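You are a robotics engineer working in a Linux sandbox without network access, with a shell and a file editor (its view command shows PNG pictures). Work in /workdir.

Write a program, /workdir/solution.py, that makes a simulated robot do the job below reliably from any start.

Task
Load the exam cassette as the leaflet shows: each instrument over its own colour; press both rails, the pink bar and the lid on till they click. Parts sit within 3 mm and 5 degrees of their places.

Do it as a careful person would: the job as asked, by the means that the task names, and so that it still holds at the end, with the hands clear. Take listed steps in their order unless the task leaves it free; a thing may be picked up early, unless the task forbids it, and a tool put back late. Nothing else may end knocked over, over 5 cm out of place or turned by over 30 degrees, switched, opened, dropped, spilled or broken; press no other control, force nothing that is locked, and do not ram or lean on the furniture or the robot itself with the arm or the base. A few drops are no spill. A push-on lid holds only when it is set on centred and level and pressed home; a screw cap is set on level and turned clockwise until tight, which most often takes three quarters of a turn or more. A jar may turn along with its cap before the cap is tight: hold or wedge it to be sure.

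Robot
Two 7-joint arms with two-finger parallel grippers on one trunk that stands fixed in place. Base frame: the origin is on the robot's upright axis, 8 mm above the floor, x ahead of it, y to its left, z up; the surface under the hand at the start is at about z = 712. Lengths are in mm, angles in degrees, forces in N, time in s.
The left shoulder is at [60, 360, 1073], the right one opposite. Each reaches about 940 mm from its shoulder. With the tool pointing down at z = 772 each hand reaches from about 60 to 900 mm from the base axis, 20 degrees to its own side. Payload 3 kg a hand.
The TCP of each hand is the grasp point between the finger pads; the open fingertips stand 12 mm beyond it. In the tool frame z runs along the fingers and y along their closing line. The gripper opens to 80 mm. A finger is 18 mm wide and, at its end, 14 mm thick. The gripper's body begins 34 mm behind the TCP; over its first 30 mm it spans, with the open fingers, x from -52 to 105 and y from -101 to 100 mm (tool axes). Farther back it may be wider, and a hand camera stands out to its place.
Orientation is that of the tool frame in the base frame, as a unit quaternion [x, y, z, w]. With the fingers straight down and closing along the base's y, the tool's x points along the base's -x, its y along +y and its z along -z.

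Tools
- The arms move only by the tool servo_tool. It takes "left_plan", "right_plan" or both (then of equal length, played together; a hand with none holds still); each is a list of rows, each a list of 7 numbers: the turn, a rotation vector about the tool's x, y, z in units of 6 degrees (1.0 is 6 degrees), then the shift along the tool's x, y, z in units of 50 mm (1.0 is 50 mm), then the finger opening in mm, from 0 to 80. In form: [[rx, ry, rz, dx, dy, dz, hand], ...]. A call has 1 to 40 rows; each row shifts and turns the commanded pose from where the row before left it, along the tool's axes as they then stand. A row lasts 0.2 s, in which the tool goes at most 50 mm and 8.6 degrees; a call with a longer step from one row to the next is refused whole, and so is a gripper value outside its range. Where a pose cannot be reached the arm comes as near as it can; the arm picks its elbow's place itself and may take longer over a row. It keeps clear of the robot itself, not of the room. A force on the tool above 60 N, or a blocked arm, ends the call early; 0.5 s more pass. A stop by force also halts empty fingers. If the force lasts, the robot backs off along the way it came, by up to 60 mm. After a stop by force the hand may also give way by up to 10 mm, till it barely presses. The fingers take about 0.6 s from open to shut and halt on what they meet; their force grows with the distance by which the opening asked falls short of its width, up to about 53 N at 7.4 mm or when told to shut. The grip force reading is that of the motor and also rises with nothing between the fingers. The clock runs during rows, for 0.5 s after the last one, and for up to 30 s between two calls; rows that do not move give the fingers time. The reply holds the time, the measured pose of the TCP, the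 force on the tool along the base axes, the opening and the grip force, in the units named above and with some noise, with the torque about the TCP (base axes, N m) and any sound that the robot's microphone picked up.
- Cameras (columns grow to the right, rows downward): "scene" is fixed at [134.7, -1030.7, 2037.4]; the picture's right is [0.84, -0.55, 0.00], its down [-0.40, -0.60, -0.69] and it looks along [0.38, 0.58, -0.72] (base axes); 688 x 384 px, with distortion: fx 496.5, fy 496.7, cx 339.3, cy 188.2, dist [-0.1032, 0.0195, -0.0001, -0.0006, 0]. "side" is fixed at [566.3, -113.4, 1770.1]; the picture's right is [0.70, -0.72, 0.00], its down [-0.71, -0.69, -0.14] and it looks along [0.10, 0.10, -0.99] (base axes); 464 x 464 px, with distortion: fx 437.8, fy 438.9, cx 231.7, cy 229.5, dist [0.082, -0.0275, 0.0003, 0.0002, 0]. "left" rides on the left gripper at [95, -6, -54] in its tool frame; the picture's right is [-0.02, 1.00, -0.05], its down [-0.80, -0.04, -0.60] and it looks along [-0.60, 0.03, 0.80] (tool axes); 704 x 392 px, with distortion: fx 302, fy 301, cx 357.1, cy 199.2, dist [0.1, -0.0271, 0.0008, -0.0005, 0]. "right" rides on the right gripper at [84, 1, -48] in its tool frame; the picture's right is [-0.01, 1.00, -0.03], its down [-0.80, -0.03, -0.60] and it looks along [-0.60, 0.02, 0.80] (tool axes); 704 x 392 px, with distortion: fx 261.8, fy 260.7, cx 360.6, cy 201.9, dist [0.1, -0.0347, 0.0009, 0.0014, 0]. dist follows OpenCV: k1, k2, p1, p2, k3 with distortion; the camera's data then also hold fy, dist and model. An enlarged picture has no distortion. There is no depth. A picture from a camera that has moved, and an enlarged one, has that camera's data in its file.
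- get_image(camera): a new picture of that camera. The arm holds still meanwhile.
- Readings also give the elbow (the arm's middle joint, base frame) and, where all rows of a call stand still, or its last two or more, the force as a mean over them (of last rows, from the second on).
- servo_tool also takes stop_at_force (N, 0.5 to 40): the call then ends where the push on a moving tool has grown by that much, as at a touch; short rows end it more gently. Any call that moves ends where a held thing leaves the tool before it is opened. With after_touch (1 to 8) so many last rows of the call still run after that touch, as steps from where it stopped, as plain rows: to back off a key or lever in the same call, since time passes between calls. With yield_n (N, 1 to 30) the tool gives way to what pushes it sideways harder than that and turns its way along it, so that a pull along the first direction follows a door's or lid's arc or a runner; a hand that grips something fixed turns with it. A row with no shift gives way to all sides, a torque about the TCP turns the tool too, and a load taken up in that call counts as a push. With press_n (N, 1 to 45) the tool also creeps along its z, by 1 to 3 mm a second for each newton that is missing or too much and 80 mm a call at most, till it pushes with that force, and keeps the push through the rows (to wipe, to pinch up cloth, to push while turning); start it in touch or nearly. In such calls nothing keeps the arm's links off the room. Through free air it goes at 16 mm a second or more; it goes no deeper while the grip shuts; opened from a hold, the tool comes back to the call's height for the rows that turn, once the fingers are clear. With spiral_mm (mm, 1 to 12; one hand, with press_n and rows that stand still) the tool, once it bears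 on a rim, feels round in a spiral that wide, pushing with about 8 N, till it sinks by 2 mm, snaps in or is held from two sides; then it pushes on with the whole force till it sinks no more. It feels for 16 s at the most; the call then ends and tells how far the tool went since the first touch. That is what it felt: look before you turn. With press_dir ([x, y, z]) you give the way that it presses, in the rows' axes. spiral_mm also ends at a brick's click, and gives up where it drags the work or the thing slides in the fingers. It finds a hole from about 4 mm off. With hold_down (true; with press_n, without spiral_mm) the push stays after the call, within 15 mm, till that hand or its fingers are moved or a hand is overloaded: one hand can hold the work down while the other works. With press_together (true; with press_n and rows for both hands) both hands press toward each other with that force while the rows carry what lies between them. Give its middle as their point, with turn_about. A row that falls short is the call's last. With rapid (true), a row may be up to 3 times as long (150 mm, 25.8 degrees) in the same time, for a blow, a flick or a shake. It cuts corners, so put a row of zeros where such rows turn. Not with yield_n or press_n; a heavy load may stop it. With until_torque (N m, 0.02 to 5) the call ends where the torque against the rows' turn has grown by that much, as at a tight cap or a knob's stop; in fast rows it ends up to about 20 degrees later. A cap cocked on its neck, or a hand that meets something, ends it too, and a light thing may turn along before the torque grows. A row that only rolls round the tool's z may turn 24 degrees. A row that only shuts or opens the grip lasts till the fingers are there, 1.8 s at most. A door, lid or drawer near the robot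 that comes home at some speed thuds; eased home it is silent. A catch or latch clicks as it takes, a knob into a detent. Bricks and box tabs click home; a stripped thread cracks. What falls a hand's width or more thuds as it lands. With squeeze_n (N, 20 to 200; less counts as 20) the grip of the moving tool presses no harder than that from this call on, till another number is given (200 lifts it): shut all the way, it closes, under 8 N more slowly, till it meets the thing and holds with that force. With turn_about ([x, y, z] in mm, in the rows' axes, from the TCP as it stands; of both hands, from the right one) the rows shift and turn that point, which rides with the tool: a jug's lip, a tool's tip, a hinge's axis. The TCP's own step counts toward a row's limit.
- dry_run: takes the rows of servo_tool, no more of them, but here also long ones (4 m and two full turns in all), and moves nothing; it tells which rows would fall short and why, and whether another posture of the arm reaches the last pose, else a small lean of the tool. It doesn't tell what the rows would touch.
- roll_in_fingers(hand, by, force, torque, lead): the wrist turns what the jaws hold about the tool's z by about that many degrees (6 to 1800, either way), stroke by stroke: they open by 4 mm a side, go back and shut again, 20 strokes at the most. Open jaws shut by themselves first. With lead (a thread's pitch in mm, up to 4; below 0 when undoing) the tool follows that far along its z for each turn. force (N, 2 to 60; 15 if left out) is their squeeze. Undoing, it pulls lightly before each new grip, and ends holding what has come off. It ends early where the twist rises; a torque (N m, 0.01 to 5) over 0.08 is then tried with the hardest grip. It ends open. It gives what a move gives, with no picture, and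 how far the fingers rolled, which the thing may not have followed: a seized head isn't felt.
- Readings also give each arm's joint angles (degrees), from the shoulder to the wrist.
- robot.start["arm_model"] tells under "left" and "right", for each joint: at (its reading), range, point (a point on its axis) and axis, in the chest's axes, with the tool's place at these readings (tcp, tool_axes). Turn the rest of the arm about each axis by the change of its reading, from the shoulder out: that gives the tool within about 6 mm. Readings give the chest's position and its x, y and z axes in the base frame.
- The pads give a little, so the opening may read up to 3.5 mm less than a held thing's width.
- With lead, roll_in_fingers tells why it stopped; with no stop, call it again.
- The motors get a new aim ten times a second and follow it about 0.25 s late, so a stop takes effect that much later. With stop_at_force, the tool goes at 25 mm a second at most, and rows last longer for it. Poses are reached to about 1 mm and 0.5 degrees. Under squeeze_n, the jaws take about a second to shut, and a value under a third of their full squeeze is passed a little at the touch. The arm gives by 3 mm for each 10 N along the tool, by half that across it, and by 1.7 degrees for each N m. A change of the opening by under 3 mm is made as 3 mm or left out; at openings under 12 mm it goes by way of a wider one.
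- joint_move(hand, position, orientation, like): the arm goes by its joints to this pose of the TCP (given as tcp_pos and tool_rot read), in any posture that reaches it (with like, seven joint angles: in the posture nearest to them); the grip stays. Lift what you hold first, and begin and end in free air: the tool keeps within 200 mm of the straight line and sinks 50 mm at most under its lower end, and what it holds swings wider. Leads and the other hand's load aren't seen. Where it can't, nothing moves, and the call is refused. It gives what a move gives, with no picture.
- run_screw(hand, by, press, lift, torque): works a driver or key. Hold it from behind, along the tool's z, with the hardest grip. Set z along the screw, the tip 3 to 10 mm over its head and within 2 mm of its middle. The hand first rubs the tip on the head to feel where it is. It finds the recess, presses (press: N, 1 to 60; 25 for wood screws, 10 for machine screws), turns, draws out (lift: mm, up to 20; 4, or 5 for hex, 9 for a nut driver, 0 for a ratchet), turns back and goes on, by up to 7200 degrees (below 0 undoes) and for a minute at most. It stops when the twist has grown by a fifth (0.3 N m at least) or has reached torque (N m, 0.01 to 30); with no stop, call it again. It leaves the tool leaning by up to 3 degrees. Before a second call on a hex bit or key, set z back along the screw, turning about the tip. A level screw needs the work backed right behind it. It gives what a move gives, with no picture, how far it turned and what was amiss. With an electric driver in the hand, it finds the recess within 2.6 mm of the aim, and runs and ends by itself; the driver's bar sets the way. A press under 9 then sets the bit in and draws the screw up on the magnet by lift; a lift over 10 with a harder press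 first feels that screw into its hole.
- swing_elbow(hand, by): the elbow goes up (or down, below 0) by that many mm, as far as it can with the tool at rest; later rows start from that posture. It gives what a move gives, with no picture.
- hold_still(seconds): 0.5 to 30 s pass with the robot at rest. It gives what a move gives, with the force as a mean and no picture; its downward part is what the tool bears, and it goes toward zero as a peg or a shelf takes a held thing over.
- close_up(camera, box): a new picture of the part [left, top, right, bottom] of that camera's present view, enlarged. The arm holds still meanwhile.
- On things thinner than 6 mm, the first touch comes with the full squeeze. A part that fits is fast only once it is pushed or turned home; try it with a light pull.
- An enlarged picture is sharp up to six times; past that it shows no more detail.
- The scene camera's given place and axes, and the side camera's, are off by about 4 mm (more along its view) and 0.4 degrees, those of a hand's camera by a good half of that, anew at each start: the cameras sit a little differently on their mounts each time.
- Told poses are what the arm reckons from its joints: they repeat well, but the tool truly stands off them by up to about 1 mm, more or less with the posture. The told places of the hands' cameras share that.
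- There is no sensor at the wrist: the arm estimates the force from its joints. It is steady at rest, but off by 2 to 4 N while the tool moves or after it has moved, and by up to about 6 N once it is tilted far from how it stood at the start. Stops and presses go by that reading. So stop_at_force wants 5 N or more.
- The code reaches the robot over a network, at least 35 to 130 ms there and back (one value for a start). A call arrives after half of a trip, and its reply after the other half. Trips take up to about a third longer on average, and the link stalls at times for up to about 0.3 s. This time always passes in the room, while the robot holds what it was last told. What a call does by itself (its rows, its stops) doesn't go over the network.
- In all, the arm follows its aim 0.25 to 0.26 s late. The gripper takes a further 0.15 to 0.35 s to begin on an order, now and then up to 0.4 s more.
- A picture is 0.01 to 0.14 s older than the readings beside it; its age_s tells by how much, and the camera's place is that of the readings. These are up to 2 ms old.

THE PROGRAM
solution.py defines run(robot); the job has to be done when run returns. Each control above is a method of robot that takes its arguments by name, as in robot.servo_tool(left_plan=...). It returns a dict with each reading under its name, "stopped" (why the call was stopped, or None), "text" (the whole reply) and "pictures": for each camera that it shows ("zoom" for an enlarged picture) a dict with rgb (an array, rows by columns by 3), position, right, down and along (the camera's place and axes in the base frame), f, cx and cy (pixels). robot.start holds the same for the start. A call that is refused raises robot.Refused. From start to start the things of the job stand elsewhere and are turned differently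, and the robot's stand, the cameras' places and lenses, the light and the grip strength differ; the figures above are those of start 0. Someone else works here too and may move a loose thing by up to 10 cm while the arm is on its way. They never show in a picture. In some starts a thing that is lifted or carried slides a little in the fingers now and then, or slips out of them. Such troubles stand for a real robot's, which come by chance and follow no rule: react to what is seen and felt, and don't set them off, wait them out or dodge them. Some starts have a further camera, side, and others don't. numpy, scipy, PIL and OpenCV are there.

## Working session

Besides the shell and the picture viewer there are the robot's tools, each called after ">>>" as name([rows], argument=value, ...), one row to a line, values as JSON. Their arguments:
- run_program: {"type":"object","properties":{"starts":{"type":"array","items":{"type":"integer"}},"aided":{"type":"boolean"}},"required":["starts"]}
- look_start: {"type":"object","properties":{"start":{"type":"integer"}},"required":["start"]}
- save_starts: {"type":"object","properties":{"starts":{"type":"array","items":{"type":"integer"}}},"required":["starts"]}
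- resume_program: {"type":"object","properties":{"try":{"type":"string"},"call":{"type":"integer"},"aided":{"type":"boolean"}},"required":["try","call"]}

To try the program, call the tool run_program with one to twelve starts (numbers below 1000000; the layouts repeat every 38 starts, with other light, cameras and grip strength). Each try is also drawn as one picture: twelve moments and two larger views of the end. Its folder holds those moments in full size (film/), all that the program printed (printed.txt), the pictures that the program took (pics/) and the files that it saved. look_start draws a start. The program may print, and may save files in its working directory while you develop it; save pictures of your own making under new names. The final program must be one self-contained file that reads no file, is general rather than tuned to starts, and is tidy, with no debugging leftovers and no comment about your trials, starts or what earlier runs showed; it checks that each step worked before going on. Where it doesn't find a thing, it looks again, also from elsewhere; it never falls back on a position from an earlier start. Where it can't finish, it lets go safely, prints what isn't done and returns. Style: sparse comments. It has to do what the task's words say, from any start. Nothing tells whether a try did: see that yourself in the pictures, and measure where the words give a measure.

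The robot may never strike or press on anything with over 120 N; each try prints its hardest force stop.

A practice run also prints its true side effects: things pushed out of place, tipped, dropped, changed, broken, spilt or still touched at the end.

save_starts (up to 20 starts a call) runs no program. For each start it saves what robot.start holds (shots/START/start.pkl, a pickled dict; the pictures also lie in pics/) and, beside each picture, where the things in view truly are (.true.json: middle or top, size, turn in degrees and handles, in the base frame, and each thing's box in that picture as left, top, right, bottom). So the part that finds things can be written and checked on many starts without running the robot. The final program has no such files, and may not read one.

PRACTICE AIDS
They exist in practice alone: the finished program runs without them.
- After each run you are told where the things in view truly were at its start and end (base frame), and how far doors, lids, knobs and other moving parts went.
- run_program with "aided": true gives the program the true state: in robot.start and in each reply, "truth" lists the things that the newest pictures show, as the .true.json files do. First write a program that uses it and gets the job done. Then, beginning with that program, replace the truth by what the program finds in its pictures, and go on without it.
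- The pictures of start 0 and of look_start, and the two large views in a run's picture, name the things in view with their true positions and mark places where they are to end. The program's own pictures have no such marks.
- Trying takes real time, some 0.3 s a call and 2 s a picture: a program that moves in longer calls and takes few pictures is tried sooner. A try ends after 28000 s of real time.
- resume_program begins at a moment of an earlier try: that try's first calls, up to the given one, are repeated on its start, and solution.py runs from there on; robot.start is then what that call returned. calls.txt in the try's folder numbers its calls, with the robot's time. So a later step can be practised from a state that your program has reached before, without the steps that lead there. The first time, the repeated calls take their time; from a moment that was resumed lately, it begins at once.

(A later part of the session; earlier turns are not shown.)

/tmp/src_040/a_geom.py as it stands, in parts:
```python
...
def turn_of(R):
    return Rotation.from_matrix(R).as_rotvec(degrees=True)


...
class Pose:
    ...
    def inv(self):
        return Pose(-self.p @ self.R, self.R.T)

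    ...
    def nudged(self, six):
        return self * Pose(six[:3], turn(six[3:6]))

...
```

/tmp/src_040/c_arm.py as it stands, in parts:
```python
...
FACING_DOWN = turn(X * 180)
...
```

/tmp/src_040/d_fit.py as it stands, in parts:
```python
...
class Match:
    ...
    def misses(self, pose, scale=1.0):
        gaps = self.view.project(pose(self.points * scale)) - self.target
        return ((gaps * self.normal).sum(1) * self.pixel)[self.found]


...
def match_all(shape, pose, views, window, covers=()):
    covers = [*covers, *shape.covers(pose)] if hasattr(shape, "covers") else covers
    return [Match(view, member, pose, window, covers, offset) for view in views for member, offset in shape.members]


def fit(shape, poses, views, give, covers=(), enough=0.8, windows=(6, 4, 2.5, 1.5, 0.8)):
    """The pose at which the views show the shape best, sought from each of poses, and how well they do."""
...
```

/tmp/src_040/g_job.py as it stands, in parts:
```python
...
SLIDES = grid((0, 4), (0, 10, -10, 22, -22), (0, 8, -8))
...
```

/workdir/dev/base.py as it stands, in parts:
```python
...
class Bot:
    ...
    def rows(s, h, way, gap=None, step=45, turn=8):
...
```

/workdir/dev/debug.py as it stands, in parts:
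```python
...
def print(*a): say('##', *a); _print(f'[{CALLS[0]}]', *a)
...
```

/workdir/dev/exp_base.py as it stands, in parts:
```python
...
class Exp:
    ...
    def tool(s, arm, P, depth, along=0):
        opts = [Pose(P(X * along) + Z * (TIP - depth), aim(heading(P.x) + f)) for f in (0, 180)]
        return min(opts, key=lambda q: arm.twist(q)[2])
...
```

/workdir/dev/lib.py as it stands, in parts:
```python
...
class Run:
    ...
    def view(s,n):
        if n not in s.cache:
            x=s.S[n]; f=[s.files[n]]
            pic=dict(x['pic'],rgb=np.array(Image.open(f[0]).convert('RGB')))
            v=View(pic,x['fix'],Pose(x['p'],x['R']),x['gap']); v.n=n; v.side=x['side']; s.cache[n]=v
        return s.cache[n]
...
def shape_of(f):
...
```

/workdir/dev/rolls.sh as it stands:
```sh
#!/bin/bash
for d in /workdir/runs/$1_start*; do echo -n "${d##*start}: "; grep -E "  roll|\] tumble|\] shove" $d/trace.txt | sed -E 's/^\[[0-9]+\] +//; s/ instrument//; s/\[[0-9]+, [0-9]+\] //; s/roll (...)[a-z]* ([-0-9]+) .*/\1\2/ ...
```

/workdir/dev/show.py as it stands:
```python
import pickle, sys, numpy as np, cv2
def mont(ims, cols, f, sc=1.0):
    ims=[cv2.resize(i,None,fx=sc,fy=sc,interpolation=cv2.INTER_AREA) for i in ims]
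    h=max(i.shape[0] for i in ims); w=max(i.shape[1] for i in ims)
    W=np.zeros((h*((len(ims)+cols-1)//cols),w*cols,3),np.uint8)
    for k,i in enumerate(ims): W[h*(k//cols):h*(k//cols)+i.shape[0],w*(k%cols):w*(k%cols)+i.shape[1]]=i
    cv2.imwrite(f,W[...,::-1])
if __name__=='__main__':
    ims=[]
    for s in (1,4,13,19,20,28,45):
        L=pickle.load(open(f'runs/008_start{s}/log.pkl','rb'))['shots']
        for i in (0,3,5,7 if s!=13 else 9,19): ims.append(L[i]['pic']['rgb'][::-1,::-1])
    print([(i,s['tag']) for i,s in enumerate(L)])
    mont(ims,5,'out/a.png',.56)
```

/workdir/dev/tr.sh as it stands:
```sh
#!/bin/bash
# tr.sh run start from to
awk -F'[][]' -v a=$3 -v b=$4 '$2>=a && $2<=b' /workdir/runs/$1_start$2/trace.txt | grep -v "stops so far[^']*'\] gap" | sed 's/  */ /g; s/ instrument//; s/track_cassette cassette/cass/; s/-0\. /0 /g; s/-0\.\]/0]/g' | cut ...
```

>>> run_program(starts=[183,185,188,189,180,154,159,162,164,166,168,170], aided=true)

```text
start 183: the program ran to its end; ended at 785 s after 465 calls; force stops 0; side effects: none; picture: runs/040_start183/film.png
truly, at the start (base frame, mm): mouth mirror middle [776.0, 185.0, 751.0], turned -82.0 degrees; sickle explorer middle [751.0, 280.0, 751.0], turned 98.0 degrees; pocket gauge middle [775.0, 120.0, 751.0], turned -82.0 degrees; gum curette middle [742.0, 344.0, 751.0], turned -82.0 degrees; spoon excavator middle [756.0, 248.0, 751.0], turned -82.0 degrees; amalgam packer middle [770.0, 152.0, 751.0], turned -82.0 degrees; liner applicator middle [746.0, 312.0, 751.0], turned 98.0 degrees; composite paddle middle [761.0, 216.0, 751.0], turned -82.0 degrees; notched rail middle [696.0, -402.0, 744.0], turned 104.0 degrees; notched rail middle [742.0, -308.0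, 747.0], turned -82.0 degrees; hold-down bar middle [615.0, 59.0, 743.0], turned -72.0 degrees; slotted cassette lid middle [880.0, -288.0, 752.0], turned -82.0 degrees
truly, at the end (base frame, mm): sickle explorer middle [803.0, 26.0, 755.0], turned 99.0 degrees; pocket gauge middle [807.0, 3.0, 755.0], turned -82.0 degrees; gum curette middle [811.0, -21.0, 755.0], turned -82.0 degrees; spoon excavator middle [814.0, -44.0, 755.0], turned -82.0 degrees; amalgam packer middle [817.0, -68.0, 755.0], turned -82.0 degrees; liner applicator middle [820.0, -91.0, 755.0], turned 98.0 degrees; composite paddle middle [823.0, -114.0, 755.0], turned -81.0 degrees; notched rail middle [771.0, -39.0, 751.0], turned 98.0 degrees; notched rail middle [854.0, -26.0, 751.0], turned -82.0 degrees; hold-down bar middle [812.0, -32.0, 767.0], turned -81.0 degrees; slotted cassette lid middle [812.0, -32.0, 782.0], turned 98.0 degrees
[459] The cassette is loaded and closed.

start 185: the program ran to its end; ended at 759 s after 469 calls; force stops 0; side effects: none; picture: runs/040_start185/film.png
truly, at the start (base frame, mm): mouth mirror middle [756.0, 139.0, 743.0], turned -80.0 degrees; sickle explorer middle [729.0, 233.0, 743.0], turned 100.0 degrees; pocket gauge middle [756.0, 73.0, 743.0], turned -80.0 degrees; gum curette middle [718.0, 297.0, 743.0], turned 100.0 degrees; spoon excavator middle [735.0, 201.0, 743.0], turned -80.0 degrees; amalgam packer middle [751.0, 105.0, 743.0], turned -80.0 degrees; liner applicator middle [724.0, 265.0, 743.0], turned 100.0 degrees; composite paddle middle [740.0, 169.0, 743.0], turned -80.0 degrees; notched rail middle [656.0, -360.0, 735.0], turned 101.0 degrees; notched rail middle [732.0, -358.0, 739.0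], turned -80.0 degrees; hold-down bar middle [642.0, -171.0, 735.0], turned -79.0 degrees; slotted cassette lid middle [870.0, -335.0, 743.0], turned -80.0 degrees; cassette set-up board middle [772.0, -81.0, 735.0], turned -80.0 degrees; exam cassette middle [796.0, -77.0, 748.0], turned -80.0 degrees
truly, at the end (base frame, mm): mouth mirror middle [792.0, 7.0, 747.0], turned -81.0 degrees; sickle explorer middle [785.0, -19.0, 747.0], turned 99.0 degrees; pocket gauge middle [790.0, -42.0, 747.0], turned -81.0 degrees; gum curette middle [793.0, -65.0, 747.0], turned 99.0 degrees; spoon excavator middle [797.0, -89.0, 747.0], turned -81.0 degrees; amalgam packer middle [801.0, -112.0, 747.0], turned -81.0 degrees; composite paddle middle [808.0, -160.0, 747.0], turned -81.0 degrees; notched rail middle [753.0, -84.0, 743.0], turned 99.0 degrees; notched rail middle [836.0, -71.0, 743.0], turned -81.0 degrees; hold-down bar middle [795.0, -77.0, 759.0], turned -81.0 degrees; slotted cassette lid middle [795.0, -77.0, 774.0], turned 99.0 degrees
[463] The cassette is loaded and closed.

start 188: the program ran to its end; ended at 783 s after 500 calls; force stops 0; side effects: none; picture: runs/040_start188/film.png
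truly, at the start (base frame, mm): mouth mirror middle [797.0, 145.0, 748.0], turned -95.0 degrees; sickle explorer middle [795.0, 240.0, 748.0], turned -95.0 degrees; pocket gauge middle [781.0, 84.0, 748.0], turned -95.0 degrees; gum curette middle [798.0, 271.0, 748.0], turned 85.0 degrees; spoon excavator middle [792.0, 209.0, 748.0], turned -95.0 degrees; amalgam packer middle [784.0, 115.0, 748.0], turned -95.0 degrees; liner applicator middle [800.0, 302.0, 748.0], turned 85.0 degrees; composite paddle middle [789.0, 177.0, 748.0], turned -95.0 degrees; notched rail middle [599.0, -285.0, 745.0], turned 84.0 degrees; notched rail middle [653.0, -312.0, 745.0], turned -95.0 degrees; hold-down bar middle [558.0, -175.0, 733.0], turned 89.0 degrees; slotted cassette lid middle [788.0, -324.0, 749.0], turned -95.0 degrees; cassette set-up board middle [758.0, -64.0, 741.0], turned -95.0 degrees; exam cassette middle [782.0, -66.0, 754.0], turned -95.0 degrees
truly, at the end (base frame, mm): mouth mirror middle [796.0, 14.0, 752.0], turned -95.0 degrees; sickle explorer middle [785.0, -8.0, 752.0], turned -95.0 degrees; pocket gauge middle [783.0, -31.0, 752.0], turned -95.0 degrees; gum curette middle [780.0, -53.0, 752.0], turned 85.0 degrees; spoon excavator middle [779.0, -76.0, 752.0], turned -95.0 degrees; liner applicator middle [776.0, -122.0, 752.0], turned 85.0 degrees; notched rail middle [739.0, -61.0, 748.0], turned 85.0 degrees; notched rail middle [820.0, -68.0, 748.0], turned -95.0 degrees; slotted cassette lid middle [780.0, -65.0, 778.0], turned -95.0 degrees
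[494] The cassette is loaded and closed.

start 189: the program ran to its end; ended at 714 s after 435 calls; force stops 0; side effects: none; picture: runs/040_start189/film.png
truly, at the start (base frame, mm): mouth mirror middle [794.0, 24.0, 741.0], turned -93.0 degrees; sickle explorer middle [789.0, 117.0, 741.0], turned -93.0 degrees; pocket gauge middle [780.0, -37.0, 741.0], turned -93.0 degrees; gum curette middle [791.0, 148.0, 741.0], turned 87.0 degrees; spoon excavator middle [787.0, 86.0, 741.0], turned -93.0 degrees; amalgam packer middle [782.0, -6.0, 741.0], turned -93.0 degrees; liner applicator middle [793.0, 179.0, 741.0], turned 87.0 degrees; composite paddle middle [785.0, 55.0, 741.0], turned -93.0 degrees; notched rail middle [613.0, -442.0, 738.0], turned 83.0 degrees; notched rail middle [665.0, -432.0, 738.0], turned -93.0 degrees; hold-down bar middle [568.0, -138.0, 726.0], turned 86.0 degrees; slotted cassette lid middle [798.0, -440.0, 742.0], turned -93.0 degrees; exam cassette middle [785.0, -185.0, 746.0], turned -93.0 degrees; cassette set-up board middle [762.0, -184.0, 734.0], turned -93.0 degrees
truly, at the end (base frame, mm): sickle explorer middle [787.0, -130.0, 745.0], turned -93.0 degrees; pocket gauge middle [787.0, -152.0, 745.0], turned -93.0 degrees; gum curette middle [785.0, -175.0, 745.0], turned 87.0 degrees; spoon excavator middle [782.0, -197.0, 745.0], turned -93.0 degrees; amalgam packer middle [782.0, -219.0, 745.0], turned -93.0 degrees; liner applicator middle [780.0, -242.0, 745.0], turned 86.0 degrees; notched rail middle [744.0, -184.0, 741.0], turned 87.0 degrees; notched rail middle [824.0, -188.0, 741.0], turned -93.0 degrees; slotted cassette lid middle [784.0, -186.0, 771.0], turned -93.0 degrees
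[429] The cassette is loaded and closed.

start 180: the program ran to its end; ended at 826 s after 492 calls; force stops 0; side effects: none; picture: runs/040_start180/film.png
truly, at the start (base frame, mm): mouth mirror middle [756.0, 305.0, 733.0], turned -79.0 degrees; sickle explorer middle [727.0, 400.0, 733.0], turned 101.0 degrees; pocket gauge middle [757.0, 238.0, 733.0], turned -79.0 degrees; gum curette middle [714.0, 465.0, 733.0], turned 101.0 degrees; spoon excavator middle [733.0, 368.0, 733.0], turned -79.0 degrees; amalgam packer middle [751.0, 271.0, 733.0], turned -79.0 degrees; liner applicator middle [720.0, 432.0, 733.0], turned 101.0 degrees; composite paddle middle [739.0, 335.0, 733.0], turned -79.0 degrees; notched rail middle [630.0, 33.0, 726.0], turned -86.0 degrees; notched rail middle [742.0, -198.0, 729.0], turned -79.0 degrees; hold-down bar middle [683.0, -253.0, 725.0], turned 97.0 degrees; slotted cassette lid middle [881.0, -172.0, 734.0], turned -79.0 degrees; cassette set-up board middle [777.0, 83.0, 725.0], turned -79.0 degrees; exam cassette middle [801.0, 88.0, 739.0], turned -79.0 degrees
truly, at the end (base frame, mm): mouth mirror middle [797.0, 173.0, 737.0], turned -79.0 degrees; sickle explorer middle [791.0, 147.0, 737.0], turned 101.0 degrees; pocket gauge middle [796.0, 123.0, 737.0], turned -79.0 degrees; gum curette middle [800.0, 100.0, 737.0], turned 101.0 degrees; spoon excavator middle [806.0, 76.0, 737.0], turned -79.0 degrees; liner applicator middle [815.0, 29.0, 737.0], turned 101.0 degrees; notched rail middle [844.0, 96.0, 733.0], turned -79.0 degrees; notched rail middle [761.0, 80.0, 733.0], turned -79.0 degrees; slotted cassette lid middle [802.0, 88.0, 765.0], turned -79.0 degrees
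[486] The cassette is loaded and closed.

start 154: the program ran to its end; ended at 854 s after 521 calls; force stops 0; side effects: none; picture: runs/040_start154/film.png
truly, at the start (base frame, mm): mouth mirror middle [793.0, 73.0, 737.0], turned -86.0 degrees; sickle explorer middle [776.0, 165.0, 737.0], turned -86.0 degrees; pocket gauge middle [787.0, 11.0, 737.0], turned -86.0 degrees; gum curette middle [771.0, 226.0, 737.0], turned 94.0 degrees; spoon excavator middle [778.0, 134.0, 737.0], turned -86.0 degrees; amalgam packer middle [785.0, 41.0, 737.0], turned -86.0 degrees; liner applicator middle [774.0, 196.0, 737.0], turned 94.0 degrees; composite paddle middle [780.0, 103.0, 737.0], turned -86.0 degrees; notched rail middle [668.0, -409.0, 734.0], turned 92.0 degrees; notched rail middle [634.0, -419.0, 723.0], turned -83.0 degrees; hold-down bar middle [587.0, -59.0, 723.0], turned 90.0 degrees; slotted cassette lid middle [858.0, -385.0, 738.0], turned -86.0 degrees; cassette set-up board middle [788.0, -136.0, 730.0], turned -86.0 degrees; exam cassette middle [812.0, -134.0, 743.0], turned -86.0 degrees
truly, at the end (base frame, mm): sickle explorer middle [806.0, -79.0, 741.0], turned -86.0 degrees; pocket gauge middle [809.0, -100.0, 741.0], turned -86.0 degrees; gum curette middle [810.0, -123.0, 741.0], turned 94.0 degrees; spoon excavator middle [811.0, -145.0, 741.0], turned -86.0 degrees; amalgam packer middle [813.0, -168.0, 741.0], turned -86.0 degrees; composite paddle middle [815.0, -213.0, 741.0], turned -86.0 degrees; notched rail middle [851.0, -131.0, 738.0], turned 94.0 degrees; notched rail middle [771.0, -137.0, 738.0], turned -86.0 degrees; slotted cassette lid middle [811.0, -134.0, 767.0], turned -86.0 degrees
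[515] The cassette is loaded and closed.

start 159: the program ran to its end; ended at 715 s after 438 calls; force stops 0; side effects: none; picture: runs/040_start159/film.png
truly, at the start (base frame, mm): mouth mirror middle [791.0, 315.0, 732.0], turned -88.0 degrees; sickle explorer middle [776.0, 444.0, 732.0], turned 92.0 degrees; pocket gauge middle [782.0, 250.0, 732.0], turned -88.0 degrees; gum curette middle [777.0, 412.0, 732.0], turned -88.0 degrees; spoon excavator middle [778.0, 379.0, 732.0], turned -88.0 degrees; amalgam packer middle [781.0, 282.0, 732.0], turned -88.0 degrees; liner applicator middle [775.0, 476.0, 732.0], turned -88.0 degrees; composite paddle middle [779.0, 347.0, 732.0], turned -88.0 degrees; notched rail middle [653.0, -174.0, 728.0], turned 92.0 degrees; notched rail middle [700.0, -172.0, 728.0], turned -88.0 degrees; hold-down bar middle [658.0, 80.0, 724.0], turned 86.0 degrees; slotted cassette lid middle [840.0, -168.0, 733.0], turned -88.0 degrees; exam cassette middle [802.0, 96.0, 738.0], turned -88.0 degrees; cassette set-up board middle [777.0, 96.0, 724.0], turned -88.0 degrees
truly, at the end (base frame, mm): mouth mirror middle [808.0, 181.0, 736.0], turned -88.0 degrees; sickle explorer middle [800.0, 157.0, 736.0], turned 92.0 degrees; pocket gauge middle [801.0, 133.0, 736.0], turned -89.0 degrees; gum curette middle [800.0, 109.0, 736.0], turned -89.0 degrees; spoon excavator middle [801.0, 86.0, 736.0], turned -88.0 degrees; liner applicator middle [802.0, 39.0, 736.0], turned -89.0 degrees; notched rail middle [759.0, 96.0, 732.0], turned 92.0 degrees; notched rail middle [842.0, 99.0, 732.0], turned -88.0 degrees; slotted cassette lid middle [800.0, 97.0, 763.0], turned -88.0 degrees
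[432] The cassette is loaded and closed.

start 162: the program ran to its end; ended at 834 s after 499 calls; force stops 0; side effects: none; picture: runs/040_start162/film.png
truly, at the start (base frame, mm): mouth mirror middle [809.0, 179.0, 743.0], turned -89.0 degrees; sickle explorer middle [797.0, 272.0, 743.0], turned -89.0 degrees; pocket gauge middle [800.0, 116.0, 743.0], turned -89.0 degrees; gum curette middle [795.0, 335.0, 743.0], turned 91.0 degrees; spoon excavator middle [797.0, 241.0, 743.0], turned -89.0 degrees; amalgam packer middle [800.0, 147.0, 743.0], turned -89.0 degrees; liner applicator middle [796.0, 304.0, 743.0], turned 91.0 degrees; composite paddle middle [798.0, 210.0, 743.0], turned -89.0 degrees; notched rail middle [663.0, -330.0, 735.0], turned 99.0 degrees; notched rail middle [718.0, -291.0, 739.0], turned -89.0 degrees; hold-down bar middle [654.0, -32.0, 735.0], turned 94.0 degrees; slotted cassette lid middle [853.0, -287.0, 743.0], turned -89.0 degrees
truly, at the end (base frame, mm): sickle explorer middle [816.0, 23.0, 746.0], turned -89.0 degrees; pocket gauge middle [818.0, 1.0, 746.0], turned -89.0 degrees; gum curette middle [818.0, -22.0, 746.0], turned 91.0 degrees; spoon excavator middle [818.0, -45.0, 746.0], turned -89.0 degrees; amalgam packer middle [819.0, -68.0, 746.0], turned -88.0 degrees; liner applicator middle [820.0, -90.0, 746.0], turned 91.0 degrees; composite paddle middle [820.0, -113.0, 746.0], turned -89.0 degrees; notched rail middle [777.0, -34.0, 743.0], turned 91.0 degrees; notched rail middle [858.0, -32.0, 743.0], turned -89.0 degrees; slotted cassette lid middle [817.0, -33.0, 773.0], turned -89.0 degrees
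[493] The cassette is loaded and closed.

start 164: the program ran to its end; ended at 825 s after 502 calls; force stops 0; side effects: none; picture: runs/040_start164/film.png
truly, at the start (base frame, mm): mouth mirror middle [792.0, 94.0, 747.0], turned -90.0 degrees; sickle explorer middle [782.0, 224.0, 747.0], turned -90.0 degrees; pocket gauge middle [781.0, 29.0, 747.0], turned -90.0 degrees; gum curette middle [782.0, 257.0, 747.0], turned 90.0 degrees; spoon excavator middle [782.0, 159.0, 747.0], turned -90.0 degrees; amalgam packer middle [781.0, 62.0, 747.0], turned -90.0 degrees; liner applicator middle [782.0, 192.0, 747.0], turned -90.0 degrees; composite paddle middle [782.0, 127.0, 747.0], turned -90.0 degrees; notched rail middle [631.0, -396.0, 743.0], turned 89.0 degrees; notched rail middle [683.0, -391.0, 743.0], turned -90.0 degrees; hold-down bar middle [626.0, 13.0, 739.0], turned -104.0 degrees; slotted cassette lid middle [823.0, -391.0, 748.0], turned -90.0 degrees; cassette set-up board middle [770.0, -125.0, 739.0], turned -90.0 degrees; exam cassette middle [795.0, -125.0, 753.0], turned -90.0 degrees
truly, at the end (base frame, mm): mouth mirror middle [804.0, -42.0, 751.0], turned -90.0 degrees; sickle explorer middle [792.0, -66.0, 751.0], turned -90.0 degrees; pocket gauge middle [792.0, -89.0, 751.0], turned -90.0 degrees; gum curette middle [792.0, -113.0, 751.0], turned 90.0 degrees; spoon excavator middle [792.0, -137.0, 751.0], turned -90.0 degrees; amalgam packer middle [790.0, -160.0, 751.0], turned -90.0 degrees; liner applicator middle [790.0, -184.0, 751.0], turned -91.0 degrees; notched rail middle [750.0, -125.0, 747.0], turned 90.0 degrees; notched rail middle [834.0, -126.0, 747.0], turned -90.0 degrees;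 slotted cassette lid middle [792.0, -125.0, 778.0], turned -90.0 degrees
[496] The cassette is loaded and closed.

start 166: the program ran to its end; ended at 347 s after 217 calls; force stops 0; side effects: none; picture: runs/040_start166/film.png
truly, at the start (base frame, mm): mouth mirror middle [789.0, 225.0, 749.0], turned -81.0 degrees; sickle explorer middle [764.0, 317.0, 749.0], turned -81.0 degrees; pocket gauge middle [788.0, 161.0, 749.0], turned -81.0 degrees; gum curette middle [755.0, 379.0, 749.0], turned 99.0 degrees; spoon excavator middle [769.0, 286.0, 749.0], turned -81.0 degrees; amalgam packer middle [784.0, 192.0, 749.0], turned -81.0 degrees; liner applicator middle [760.0, 348.0, 749.0], turned 99.0 degrees; composite paddle middle [774.0, 254.0, 749.0], turned -81.0 degrees; notched rail middle [706.0, -259.0, 746.0], turned -79.0 degrees; notched rail middle [759.0, -255.0, 746.0], turned -81.0 degrees; hold-down bar middle [640.0, 54.0, 742.0], turned 88.0 degrees; slotted cassette lid middle [893.0, -234.0, 750.0], turned -81.0 degrees; cassette set-up board middle [802.0, 12.0, 742.0], turned -81.0 degrees; exam cassette middle [825.0, 16.0, 755.0], turned -81.0 degrees
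truly, at the end (base frame, mm): mouth mirror middle [789.0, 225.0, 749.0], turned -81.0 degrees; sickle explorer middle [764.0, 317.0, 749.0], turned -81.0 degrees; pocket gauge middle [788.0, 161.0, 749.0], turned -81.0 degrees; gum curette middle [755.0, 379.0, 749.0], turned 99.0 degrees; spoon excavator middle [769.0, 285.0, 749.0], turned -81.0 degrees; amalgam packer middle [784.0, 192.0, 749.0], turned -81.0 degrees; liner applicator middle [760.0, 348.0, 749.0], turned 99.0 degrees; composite paddle middle [774.0, 254.0, 749.0], turned -81.0 degrees; notched rail middle [668.0, 193.0, 746.0], turned -82.0 degrees; notched rail middle [759.0, -255.0, 746.0], turned -81.0 degrees; hold-down bar middle [629.0, 210.0, 742.0], turned 99.0 degrees; slotted cassette lid middle [893.0, -234.0, 750.0], turned -81.0 degrees
[129] Trying again: the rail does not go on.
[202] Stopped: row 3 steps farther than a row can; nothing moved. Not done: rail, rail, red instrument, orange instrument, yellow instrument, green instrument, blue instrument, purple instrument, black instrument, white instrument, pink bar, lid.

start 168: the program ran to its end; ended at 906 s after 539 calls; force stops 0; side effects: none; picture: runs/040_start168/film.png
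truly, at the start (base frame, mm): mouth mirror middle [796.0, 153.0, 741.0], turned -85.0 degrees; sickle explorer middle [774.0, 279.0, 741.0], turned 95.0 degrees; pocket gauge middle [791.0, 89.0, 741.0], turned -85.0 degrees; gum curette middle [777.0, 247.0, 741.0], turned 95.0 degrees; spoon excavator middle [780.0, 215.0, 741.0], turned -85.0 degrees; amalgam packer middle [788.0, 120.0, 741.0], turned -85.0 degrees; liner applicator middle [771.0, 311.0, 741.0], turned 95.0 degrees; composite paddle middle [783.0, 184.0, 741.0], turned -85.0 degrees; notched rail middle [659.0, -387.0, 732.0], turned 78.0 degrees; notched rail middle [735.0, -330.0, 737.0], turned -85.0 degrees; hold-down bar middle [660.0, 85.0, 733.0], turned -79.0 degrees; slotted cassette lid middle [872.0, -317.0, 741.0], turned -85.0 degrees; cassette set-up board middle [795.0, -63.0, 733.0], turned -85.0 degrees
truly, at the end (base frame, mm): mouth mirror middle [824.0, 22.0, 745.0], turned -85.0 degrees; sickle explorer middle [814.0, -3.0, 745.0], turned 95.0 degrees; pocket gauge middle [817.0, -26.0, 745.0], turned -85.0 degrees; gum curette middle [818.0, -48.0, 745.0], turned 95.0 degrees; spoon excavator middle [821.0, -72.0, 745.0], turned -85.0 degrees; amalgam packer middle [822.0, -95.0, 745.0], turned -85.0 degrees; liner applicator middle [825.0, -118.0, 745.0], turned 95.0 degrees; notched rail middle [778.0, -64.0, 741.0], turned 95.0 degrees; notched rail middle [860.0, -56.0, 741.0], turned -85.0 degrees; slotted cassette lid middle [819.0, -60.0, 771.0], turned 95.0 degrees
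[533] The cassette is loaded and closed.

start 170: the program ran to its end; ended at 890 s after 507 calls; force stops 0; side effects: none; picture: runs/040_start170/film.png
truly, at the start (base frame, mm): mouth mirror middle [805.0, 103.0, 735.0], turned -87.0 degrees; sickle explorer middle [788.0, 232.0, 735.0], turned -87.0 degrees; pocket gauge middle [797.0, 38.0, 735.0], turned -87.0 degrees; gum curette middle [786.0, 265.0, 735.0], turned 93.0 degrees; spoon excavator middle [791.0, 168.0, 735.0], turned -87.0 degrees; amalgam packer middle [796.0, 71.0, 735.0], turned -87.0 degrees; liner applicator middle [789.0, 200.0, 735.0], turned -87.0 degrees; composite paddle middle [793.0, 135.0, 735.0], turned -87.0 degrees; notched rail middle [649.0, -377.0, 728.0], turned 74.0 degrees; notched rail middle [723.0, -384.0, 731.0], turned -87.0 degrees; hold-down bar middle [662.0, -104.0, 727.0], turned 89.0 degrees; slotted cassette lid middle [862.0, -377.0, 736.0], turned -87.0 degrees; cassette set-up board middle [795.0, -115.0, 727.0], turned -87.0 degrees; exam cassette middle [820.0, -114.0, 741.0], turned -87.0 degrees
truly, at the end (base frame, mm): mouth mirror middle [827.0, -31.0, 739.0], turned -87.0 degrees; sickle explorer middle [817.0, -55.0, 739.0], turned -87.0 degrees; pocket gauge middle [818.0, -79.0, 739.0], turned -87.0 degrees; gum curette middle [819.0, -103.0, 739.0], turned 93.0 degrees; spoon excavator middle [820.0, -126.0, 739.0], turned -87.0 degrees; amalgam packer middle [821.0, -149.0, 739.0], turned -87.0 degrees; liner applicator middle [822.0, -173.0, 739.0], turned -87.0 degrees; composite paddle middle [823.0, -197.0, 739.0], turned -87.0 degrees; notched rail middle [778.0, -116.0, 735.0], turned 93.0 degrees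; notched rail middle [861.0, -112.0, 735.0], turned -87.0 degrees; slotted cassette lid middle [820.0, -114.0, 766.0], turned 93.0 degrees
[501] The cassette is loaded and closed.
```

```bash
cd /workdir/dev; export OMP_NUM_THREADS=1; python3 rep.py 040 | grep -v "feel .* touch"; ./rolls.sh 040 | sed -E 's/ ?[a-z]{3}-?(0|5|10) / /g; s/ ?[a-z]{3}-?(0|5|10) / /g; s/ +/ /g'; ./tr.sh 040 166 60 220 170
```

```text
== 040_start154
   [108] feel right pick 5.7 STOP [-0.3 0.3 5.7]
   [517] SCORE (1.6, 0, 'paddle') (1.5, 0, 'explorer') yaw 0 unseen 0 home [ 0. -0.9]
== 040_start159
   [434] SCORE (2.3, 1, 'gauge') (2.2, 0, 'explorer') yaw 1 unseen 0 home [-1.4 -1.8]
== 040_start162
   [495] SCORE (2.1, 0, 'applicator') (1.8, 0, 'gauge') yaw 1 unseen 0 home [ 0.8 -1. ]
== 040_start164
   [498] SCORE (2.1, 0, 'packer') (2.0, 1, 'paddle') yaw 1 unseen 0 home [-0.6 -3.1]
== 040_start166
   [48] fit pick pink bar [48] 0.93 x1 [ 2.1 1.3 -0. ] [-0. 0. 0.1]
   [89] fit check_hold rail [89] 0.81 x12 [ 5. 0.3 -0.4] [ 0. 27.6 -0.6]
   [101] fit track_cassette cassette [101] 0.82 x1 [7.5 3.6 0. ] [-0. 0. -3.]
   [108] fit track_cassette cassette [108] 0.77 x1 [4.1 0.6 0. ] [-0. 0. -0.8]
   [113] fit check_hold rail [113] 0.85 x4 [-0.9 -0.1 -0.7] [-0. 9.8 -0. ]
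   [113] fit track_cassette cassette [113] 0.75 x1 [5.4 0.6 0. ] [-0. 0. -0.2]
   [120] fit check_hold rail [120] 0.86 x4 [-0.9 -0. -1.3] [-0. 7.7 0.2]
   [125] fit check_hold rail [125] 0.82 x2 [-5.7 0.1 -4.3] [ 0.1 -1.7 0.1]
   [129] ## Trying again: the rail does not go on.
   [130] feel right free_hands 33.9 STOP [-0.8 0.7 33.9]
   [168] fit check_hold rail [168] 0.72 x30 [ 1. -0.2 1.3] [ 0. 9.2 -0.3]
   [212] SCORE (654.8, 0, 'applicator') (617.4, 0, 'curette') yaw 0 unseen 0 home [257. 29.1]
== 040_start168
   [132] fit check_hold rail [132] 0.86 x1 [0.3 0.3 0.1] [-2.4 -0.1 0.3]
   [502] fit check_hold lid [502] 0.85 x16 [-0.3 -0. -5. ] [ 0.1 -0.4 0.1]
   [535] SCORE (1.7, 0, 'mirror') (1.5, 0, 'gauge') yaw 0 unseen 0 home [-1. -0.3]
== 040_start170
   [99] fit track_cassette cassette [97, 99] 0.87 x1 [ 0.5 -4.6 0. ] [-0. -0. 0.1]
   [153] fit track_cassette cassette [151, 153] 0.89 x1 [ 0.8 3.1 -0. ] [-0. 0. -0.4]
   [503] SCORE (1.4, 0, 'paddle') (1.1, 0, 'applicator') yaw 0 unseen 0 home [-0.6 0.6]
== 040_start180
   [488] SCORE (2.1, 0, 'paddle') (1.8, 0, 'excavator') yaw 0 unseen 0 home [-0.8 0.6]
== 040_start183
   [461] SCORE (1.2, 0, 'rail') (1.1, 0, 'mirror') yaw 1 unseen 0 home [ 2.7 -0.3]
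== 040_start185
   [70] fit inspect rail [68, 70] 0.25 x1 [-2.5 -4.6 2.3] [-24.5 3.4 2.6]
   [465] SCORE (1.0, 0, 'paddle') (1.0, 0, 'explorer') yaw 0 unseen 0 home [-1.1 -0.5]
== 040_start188
   [496] SCORE (1.4, 0, 'mirror') (1.2, 0, 'curette') yaw 0 unseen 0 home [-0.6 -1.9]
== 040_start189
   [431] SCORE (1.5, 0, 'mirror') (1.4, 0, 'excavator') yaw 1 unseen 0 home [ 1. -1.2]
154: red-90 ora45 Tred-1 ora45 Tora1 ora45 Tora1 
159: 
162: red-90 Tred-1 red-40 Tred-1 
164: red-40 Tred-1 
166: 
168: ora-40 Tora-1 Syel-2.5 
170: 
180: 
183: gre-15 
185: ora45 Tora1 
188: red25 Tred1 
189: 
[61] fit cass [61] 0.94 x1 [-0.8 -0.1 0 ] [0 0. -0.1]
[62] feel left fetch_cassette -0.2 [ 1.1 -0.1 -0.2]
[63] fingers left 0 2.8 [ 0.2 -0.5 -0.3] [-0.1 0.2 0.2]
[65] fingers left 16 15.8 [-0.3 -0.3 0. ] [0. 0. 0.2]
[66] fetch_cassette False [ -1.1 -123.1 0 ] yaw 0 tilt 0
[68] fit cass [68] 0.87 x1 [ 0.3 -0.7 0 ] [ 0. 0. -0.2]
[68] fetch_cassette True [ -0.8 -123.8 0 ] yaw -0 tilt 0
[74] fit inspect rail [72, 74] 0.84 x1 [-3. -3.5 0.2] [-0.1 0.2 -0.8]
[74] fit inspect rail [72, 74] 0.85 x1 [-3.9 -4.7 0.2] [0.2 0.2 1.7]
[78] fit inspect rail [76, 78] 0.85 x1 [-0.4 -0.2 0.6] [-0.2 0.2 0 ]
[78] fit inspect rail [76, 78] 0.87 x1 [-0.5 0.1 0.6] [ 0.5 0.2 -0.1]
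[82] fit inspect rail [80, 82] 0.85 x1 [ 0.3 0.2 -0.6] [-0.1 -0.2 0. ]
[82] fit inspect rail [80, 82] 0.89 x1 [ 0.4 0. -0.7] [-0.6 -0.2 0. ]
[82] seat_under rail False [255.2 6.5 -3.7] [0. 0.3 2.6]
[82] pick rail [ 254.3 -158.7 9.3] yaw 182 tilt 0 strain 0.0 right lean 0 yaw 101 at [0 0 7.2]
[84] fit pick rail [84] 0.89 x1 [ 0.7 -0.2 0. ] [0 0 0]
[86] feel right pick -0.2 [-0.2 -0.3 -0.2]
[87] fingers right 0 10.8 [ 0. 0 -0.1] [0. 0. 0.]
[89] fit check_hold rail [89] 0.81 x12 [ 5. 0.3 -0.4] [ 0. 27.6 -0.6]
[89] fit cass [89] 0.85 x1 [-0.8 0.6 0. ] [0 0. -0.1]
[98] settle 9 0.44 0.11 0.46 -0.26
[99] feel right set_on 9.3 STOP [-1. 0.2 9.3]
[101] fit check_hold rail [101] 1.00 x1 [ 0.2 -0.1 0.4] [-0.1 1. 0.1]
[101] fit cass [101] 0.82 x1 [7.5 3.6 0. ] [0 0. -3.]
[105] settle 4 0.34 0.27 -0.53 -0.01
[106] feel right set_on 7.1 STOP [0.1 0.1 7.1]
[108] fit check_hold rail [108] 0.76 x1 [ 0.2 -0.1 -0.8] [-0.1 -1. 0.1]
[108] fit cass [108] 0.77 x1 [4.1 0.6 0. ] [0 0. -0.8]
[110] settle 2 -0.52 0.00 -0.04 -0.08
[111] feel right set_on 5.8 STOP [0.4 0.7 5.8]
[113] fit check_hold rail [113] 0.85 x4 [-0.9 -0.1 -0.7] [0 9.8 0 ]
[113] fit cass [113] 0.75 x1 [5.4 0.6 0. ] [0 0. -0.2]
[117] settle 4 -0.48 -0.25 0.29 -0.01
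[118] feel right set_on 6.5 STOP [0. 0. 6.5]
[120] fit check_hold rail [120] 0.86 x4 [-0.9 0 -1.3] [0 7.7 0.2]
[120] fit cass [120] 0.70 x1 [-1.1 -0.2 0. ] [0 0. 0.]
[122] settle 2 0.28 -0.29 0.68 -0.24
[123] feel right set_on 8.7 STOP [-0.9 0.2 8.7]
[125] fit check_hold rail [125] 0.82 x2 [-5.7 0.1 -4.3] [ 0.1 -1.7 0.1]
[125] fit cass [125] 0.78 x1 [-1.2 0.1 0. ] [0 0. 0.]
[128] settle 3 -0.12 -0.01 0.67 0.01
[129] feel right set_on 13.3 STOP [ 0.5 -0.1 13.3]
[129] ## Trying again: the rail does not go on.
[130] feel right free_hands 33.9 STOP [-0.8 0.7 33.9]
[130] let_go rail [ 15.9 -78.7 25.1] yaw 176 tilt 0
[131] fingers right 21.0 21.0 [ 0.1 -0.1 -0.1] [0. 0. 0.]
[136] fit cass [136] 0.80 x1 [-2.1 0.7 0. ] [0. 0. 0.8]
[138] fit cass [138] 0.85 x1 [-0.9 0.7 0. ] [ 0. 0. -0.1]
[139] feel right fetch_cassette -0.3 [-0.1 -0.2 -0.4]
[140] fingers right 0 2.8 [ 0.1 0. -0.2] [0 0. 0.1]
[142] fingers right 16 15.8 [-1.5 0.7 0 ] [-0.1 0.1 0.5]
[143] fetch_cassette False [ 2.3 -123.4 0. ] yaw 0 tilt 0
[145] fit cass [145] 0.80 x1 [ 0.2 -0.7 0. ] [ 0. 0. -0.4]
[145] fetch_cassette True [ 2.5 -124.1 0. ] yaw -0 tilt 0
[149] fit cass [147, 149] 0.88 x1 [-0.5 -0.5 0. ] [0 0. 0.]
[149] fit inspect rail [147, 149] 0.76 x30 [-101.7 -1.6 -10.1] [0. 0.6 3.7]
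[153] fit inspect rail [151, 153] 0.80 x25 [138.4 -0.1 0.1] [ 1. -0.3 0 ]
[153] seat_under rail False [-23.2 0.5 0.8] [ 1.2 0.2 -0.1]
[153] pick rail [-21. -83.3 13.7] yaw 179 tilt 1 strain 0.0 left lean 0 yaw -82 at [0 0 7.2]
[157] fit pick rail [157] 0.80 x1 [ 0. 1.1 0 ] [0 0. 0.2]
[159] feel left pick 0.0 [-0.1 0.5 0. ]
[160] fingers left 0 10.9 [-0.2 0.2 -0.6] [-0.2 0 0. ]
[162] fit check_hold rail [162] 0.75 x30 [-0.8 0.2 -0.6] [-0.1 0.4 -0.1]
[162] fit cass [162] 0.95 x1 [-0.3 0.3 0 ] [ 0. 0. -0.1]
[164] settle 2 -0.19 0.24 -0.38 -0.13
[165] feel left set_on 2.5 [0.5 0.8 2.5]
[166] feel left set_on 15.6 STOP [ 0.5 0.6 15.6]
[168] fit check_hold rail [168] 0.72 x30 [ 1. -0.2 1.3] [ 0. 9.2 -0.3]
[168] fit cass [168] 0.94 x1 [0 -0.1 0 ] [0. 0. 0.]
[170] settle 2 0.32 -0.12 0.17 0.23
[171] feel left set_on 3.1 STOP [-0.2 0.5 3.1]
[173] fit check_hold rail [173] 0.71 x30 [-0.6 -0.1 0. ] [ 0. 8.4 -0.1]
[173] fit cass [173] 0.96 x1 [ 0.2 0.2 0 ] [ 0. 0 0.]
[175] text left ['left hand out of reach, approached as far as the arm can: row 1 (row 1: the arm is stretched; short by 4.0 mm and 2.0 degrees)'] gap 10.9
[178] text left ['left hand out of reach, approached as far as the arm can: row 1 (row 1: the arm is stretched; short by 5.0 mm and 2.0 degrees)'] gap 10.9
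[179] text left ['left hand out of reach, approached as far as the arm can: row 1 (row 1: the arm is stretched; short by 3.0 mm and 1.0 degrees)'] gap 10.9
[180] text left ['left hand out of reach, approached as far as the arm can: row 1 (row 1: the arm is stretched; short by 4.0 mm and 1.0 degrees)'] gap 10.9
[181] text left ['left hand out of reach, approached as far as the arm can: row 1 (row 1: the arm is stretched; short by 4.0 mm and 1.0 degrees)'] gap 10.9
[182] text left ['left hand out of reach, approached as far as the arm can: row 1 (row 1: the arm is stretched; short by 4.0 mm and 1.0 degrees)'] gap 10.9
[184] text left ['left hand out of reach, approached as far as the arm can: row 1 (row 1: the arm is stretched; short by 7.0 mm and 1.0 degrees)'] gap 10.9
[185] text left ['left hand out of reach, approached as far as the arm can: row 1 (row 1: the arm is stretched; short by 4.0 mm and 1.0 degrees)'] gap 10.9
[186] text left ['left hand out of reach, approached as far as the arm can: row 2 (row 2: the arm is stretched; short by 8.0 mm and 1.0 degrees)'] gap 10.9
[187] text left ['left hand out of reach, approached as far as the arm can: row 1 (row 1: the arm is stretched; short by 5.0 mm and 0.0 degrees)'] gap 10.9
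[188] text left ['left hand out of reach, approached as far as the arm can: row 2 (row 2: the arm is stretched; short by 10.0 mm and 1.0 degrees)'] gap 10.9
[189] text left ['left hand out of reach, approached as far as the arm can: row 2 (row 2: the arm is stretched; short by 12.0 mm and 1.0 degrees)'] gap 10.9
[189] settle 16 10.74 -4.04 -20.91 2.21
[190] text left ['left hand out of reach, approached as far as the arm can: row 4 (row 4: the arm is stretched; short by 6.0 mm and 0.0 degrees)'] gap 10.9
[190] feel left set_on 34.8 [-4.6 -4.9 34.3]
[191] text left ['left hand out of reach, approached as far as the arm can: row 7 (row 7: the arm is stretched; short by 4.0 mm and 0.0 degrees)'] gap 10.9
[191] feel left set_on 37.9 [-4.4 -5.5 37.3]
[192] text left ['left hand out of reach, approached as far as the arm can: row 3 (row 3: the arm is stretched; short by 5.0 mm and 1.0 degrees)'] gap 10.9
[193] fit check_hold rail [193] 0.65 x30 [-0.6 0.2 -1.4] [-0.1 1.7 0.2]
[193] fit cass [193] 0.98 x1 [-0.5 0.3 0 ] [0. 0. 0.1]
[194] text left ['left hand out of reach, approached as far as the arm can: row 1 (row 1: the arm is stretched; short by 6.0 mm and 2.0 degrees)'] gap 10.9
[195] text left ['left hand out of reach, approached as far as the arm can: row 1 (row 1: the arm is stretched; short by 6.0 mm and 2.0 degrees)'] gap 10.9
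[196] text left ['left hand out of reach, approached as far as the arm can: row 1 (row 1: the arm is stretched; short by 7.0 mm and 1.0 degrees)'] gap 10.9
[197] text left ['left hand out of reach, approached as far as the arm can: row 1 (row 1: the arm is stretched; short by 8.0 mm and 1.0 degrees)'] gap 10.9
[198] text left ['left hand out of reach, approached as far as the arm can: row 1 (row 1: the arm is stretched; short by 9.0 mm and 1.0 degrees)'] gap 10.9
[199] text left ['left hand out of reach, approached as far as the arm can: row 1 (row 1: the arm is stretched; short by 7.0 mm and 0.0 degrees)'] gap 10.9
[200] text left ['left hand out of reach, approached as far as the arm can: row 1 (row 1: the arm is stretched; short by 9.0 mm and 0.0 degrees)'] gap 10.9
[201] text left ['left hand out of reach, approached as far as the arm can: row 1 (row 1: the arm is stretched; short by 12.0 mm and 0.0 degrees)'] gap 10.9
[202] text left ['left hand out of reach, approached as far as the arm can: row 1 (row 1: the arm is stretched; short by 10.0 mm and 0.0 degrees)'] gap 10.9
[202] ## Stopped: row 3 steps farther than a row can; nothing moved. Not done: rail, rail, red, orange instrument, yellow instrument, green instrument, blue instrument, p
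[205] fit check_hold rail [205] 0.66 x30 [-0.3 0. 0.1] [0 0.1 0.1]
[207] feel left put_down 5.1 STOP [0.4 0.4 5.1]
[207] let_go rail [-221.6 -128.8 8.2] yaw 180 tilt 0
[208] fingers left 24.9 24.9 [0. 0. 0.] [ 0.1 -0.1 -0.1]
[212] SCORE (654.8, 0, 'applicator') (617.4, 0, 'curette') yaw 0 unseen 0 home [257. 29.1]
```

```bash
cd /workdir/dev; export OMP_NUM_THREADS=1; cat pics.py; python3 pics.py 040 166 89 101 113 125 151 153
```

```text
# pics.py run start cols scale n... [-f]: montage of shots, with fits drawn if -f
from lib import *
a=[x for x in sys.argv[1:] if x!='-f']; r=Run(a[0],a[1]); ims=[]
for n in map(int,a[4:]):
    v=r.view(n); im=np.ascontiguousarray(v.lens['rgb'].copy())
    if '-f' in sys.argv:
        for f in r.fits:
            if n in f['views'] and f['pose']: im=draw(v,shape_of(f) if f['name']!='cassette' else None,Pose(*f['pose']),0.8,covers_of(f),im=im)
    cv2.putText(im,str(n),(5,20),0,.6,(255,0,0),2); ims.append(im)
mont(ims,int(a[2]),'/workdir/out/a.png',float(a[3]))Traceback (most recent call last):
  File "/workdir/dev/pics.py", line 10, in <module>
    mont(ims,int(a[2]),'/workdir/out/a.png',float(a[3]))
    ~~~~^^^^^^^^^^^^^^^^^^^^^^^^^^^^^^^^^^^^^^^^^^^^^^^^
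  File "/workdir/dev/show.py", line 3, in mont
    ims=[cv2.resize(i,None,fx=sc,fy=sc,interpolation=cv2.INTER_AREA) for i in ims]
         ~~~~~~~~~~^^^^^^^^^^^^^^^^^^^^^^^^^^^^^^^^^^^^^^^^^^^^^^^^^
cv2.error: OpenCV(4.12.0) /io/opencv/modules/core/src/alloc.cpp:73: error: (-4:Insufficient memory) Failed to allocate 8445448704 bytes in function 'OutOfMemoryError'
```

```bash
cd /workdir/dev; export OMP_NUM_THREADS=1; python3 pics.py 040 166 2 1 89 101 113 125 151 153 -f
```

```text
(no output)
```

View /workdir/out/a.png

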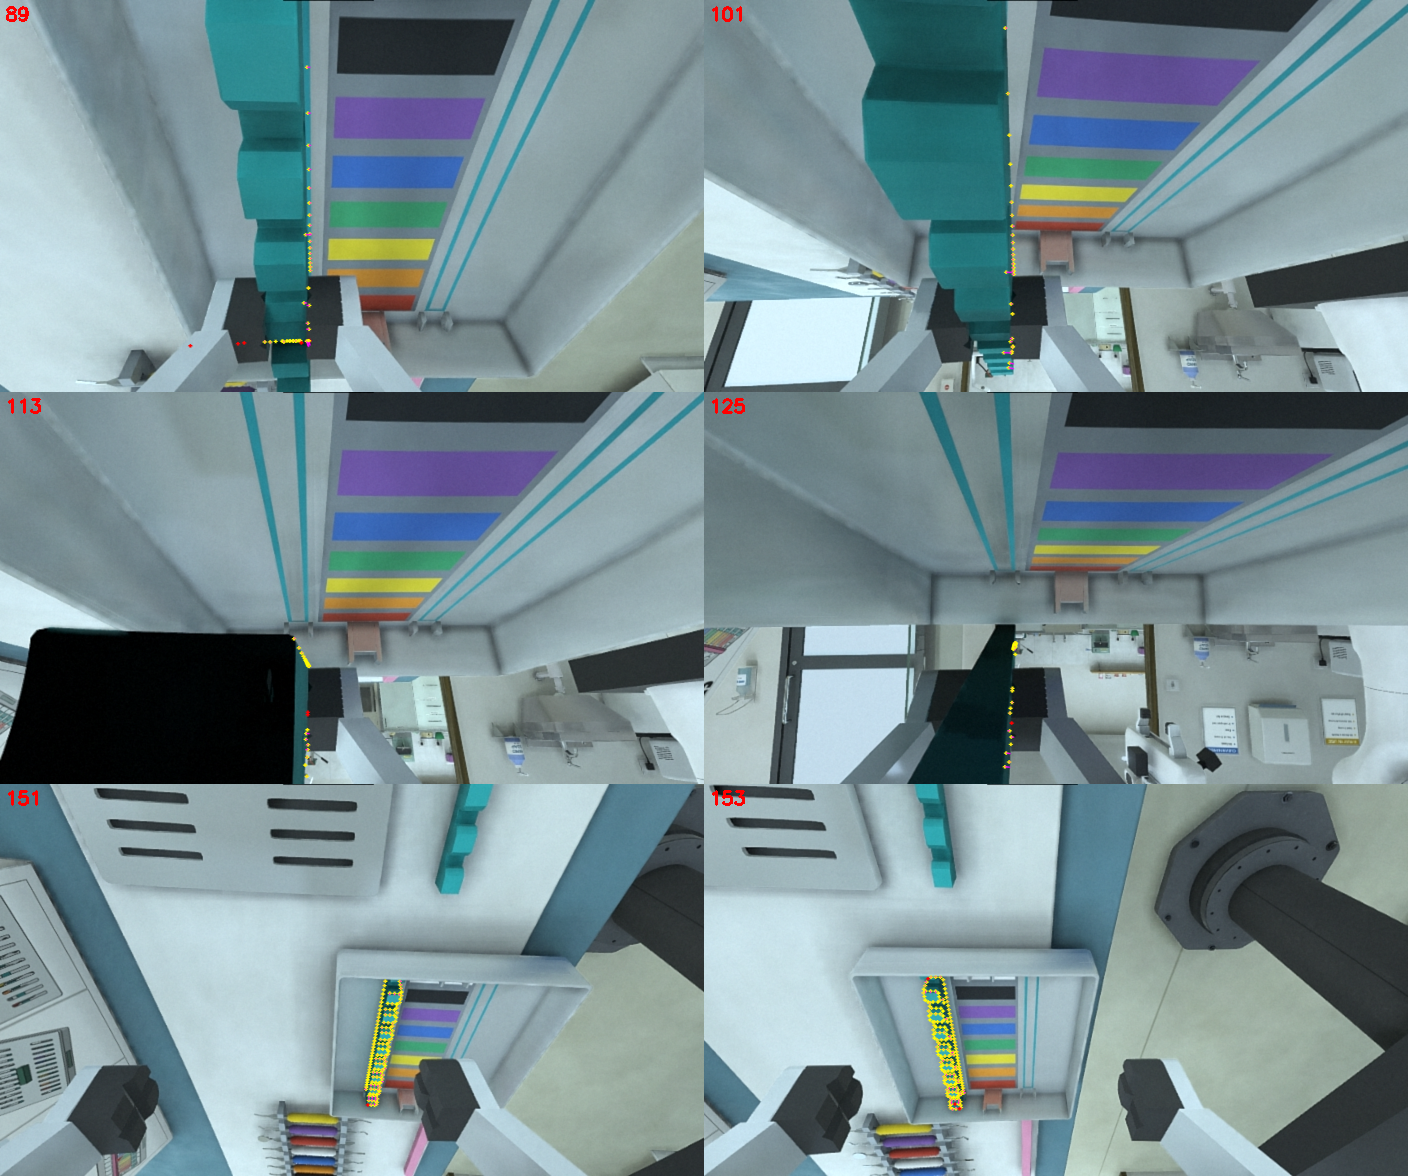

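```bash
cd /workdir/dev; export OMP_NUM_THREADS=1; cat > hold2.py <<'E'
from lib import *
out=[]
ds=sorted(sum([glob.glob(f'/workdir/runs/{p}_start*') for p in sys.argv[1].split(',')],[]))
for d in ds:
    run,st=d.split('/')[-1].split('_start'); r=Run(run,st)
    for f in r.fits:
        if f['who']!='check_hold' or 'instrument' in f['name'] or len(f['views'])>1: continue
        v=r.view(f['views'][0]); part=shape_of(f); hold=v.tool.inv()*Pose(*f['starts'][0]); rows=[]
        for z,pitch,x in SLIDES:
            p0=v.tool.nudged([x,0,z,0,pitch,0])*hold
            pose,share=fit(part,[p0],[v],f['give'],windows=(4,2.5,1.5,0.8))
            if pose is None: rows.append([0]*11); continue
            ms=match_all(part,pose,[v],0.8); d_=Pose(*f['starts'][0]).inv()*pose
            hit=[];cr=[]
            for m in ms:
                h=np.zeros(len(m.found),bool); h[m.found]=abs(m.misses(pose))<np.maximum(.5,m.pixel[m.found]); hit+=list(h); cr+=list(abs(m.normal[:,1])>0.85)
            hit,cr=np.array(hit),np.array(cr)
            rows.append([share,hit.sum(),len(hit),(hit&cr).sum(),cr.sum(),*d_.p,*turn_of(d_.R)])
        out.append((run,st,f['views'][0],f['name'],v.side,round(turn_of(hold.R@FACING_DOWN)[1]) ,np.array(rows)))
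    r.cache.clear()
pickle.dump(out,open(f'/tmp/hold_{sys.argv[2]}.pkl','wb')); print(len(out))
E
(time python3 hold2.py 040,033,027 a) 2>&1 | tail -4 & (time python3 hold2.py 028,030,025 b) 2>&1 | tail -4; wait
```

```text
real	1m31.080s
user	1m29.761s
sys	0m0.268s

real	1m37.880s
user	1m36.416s
sys	0m0.287s
```

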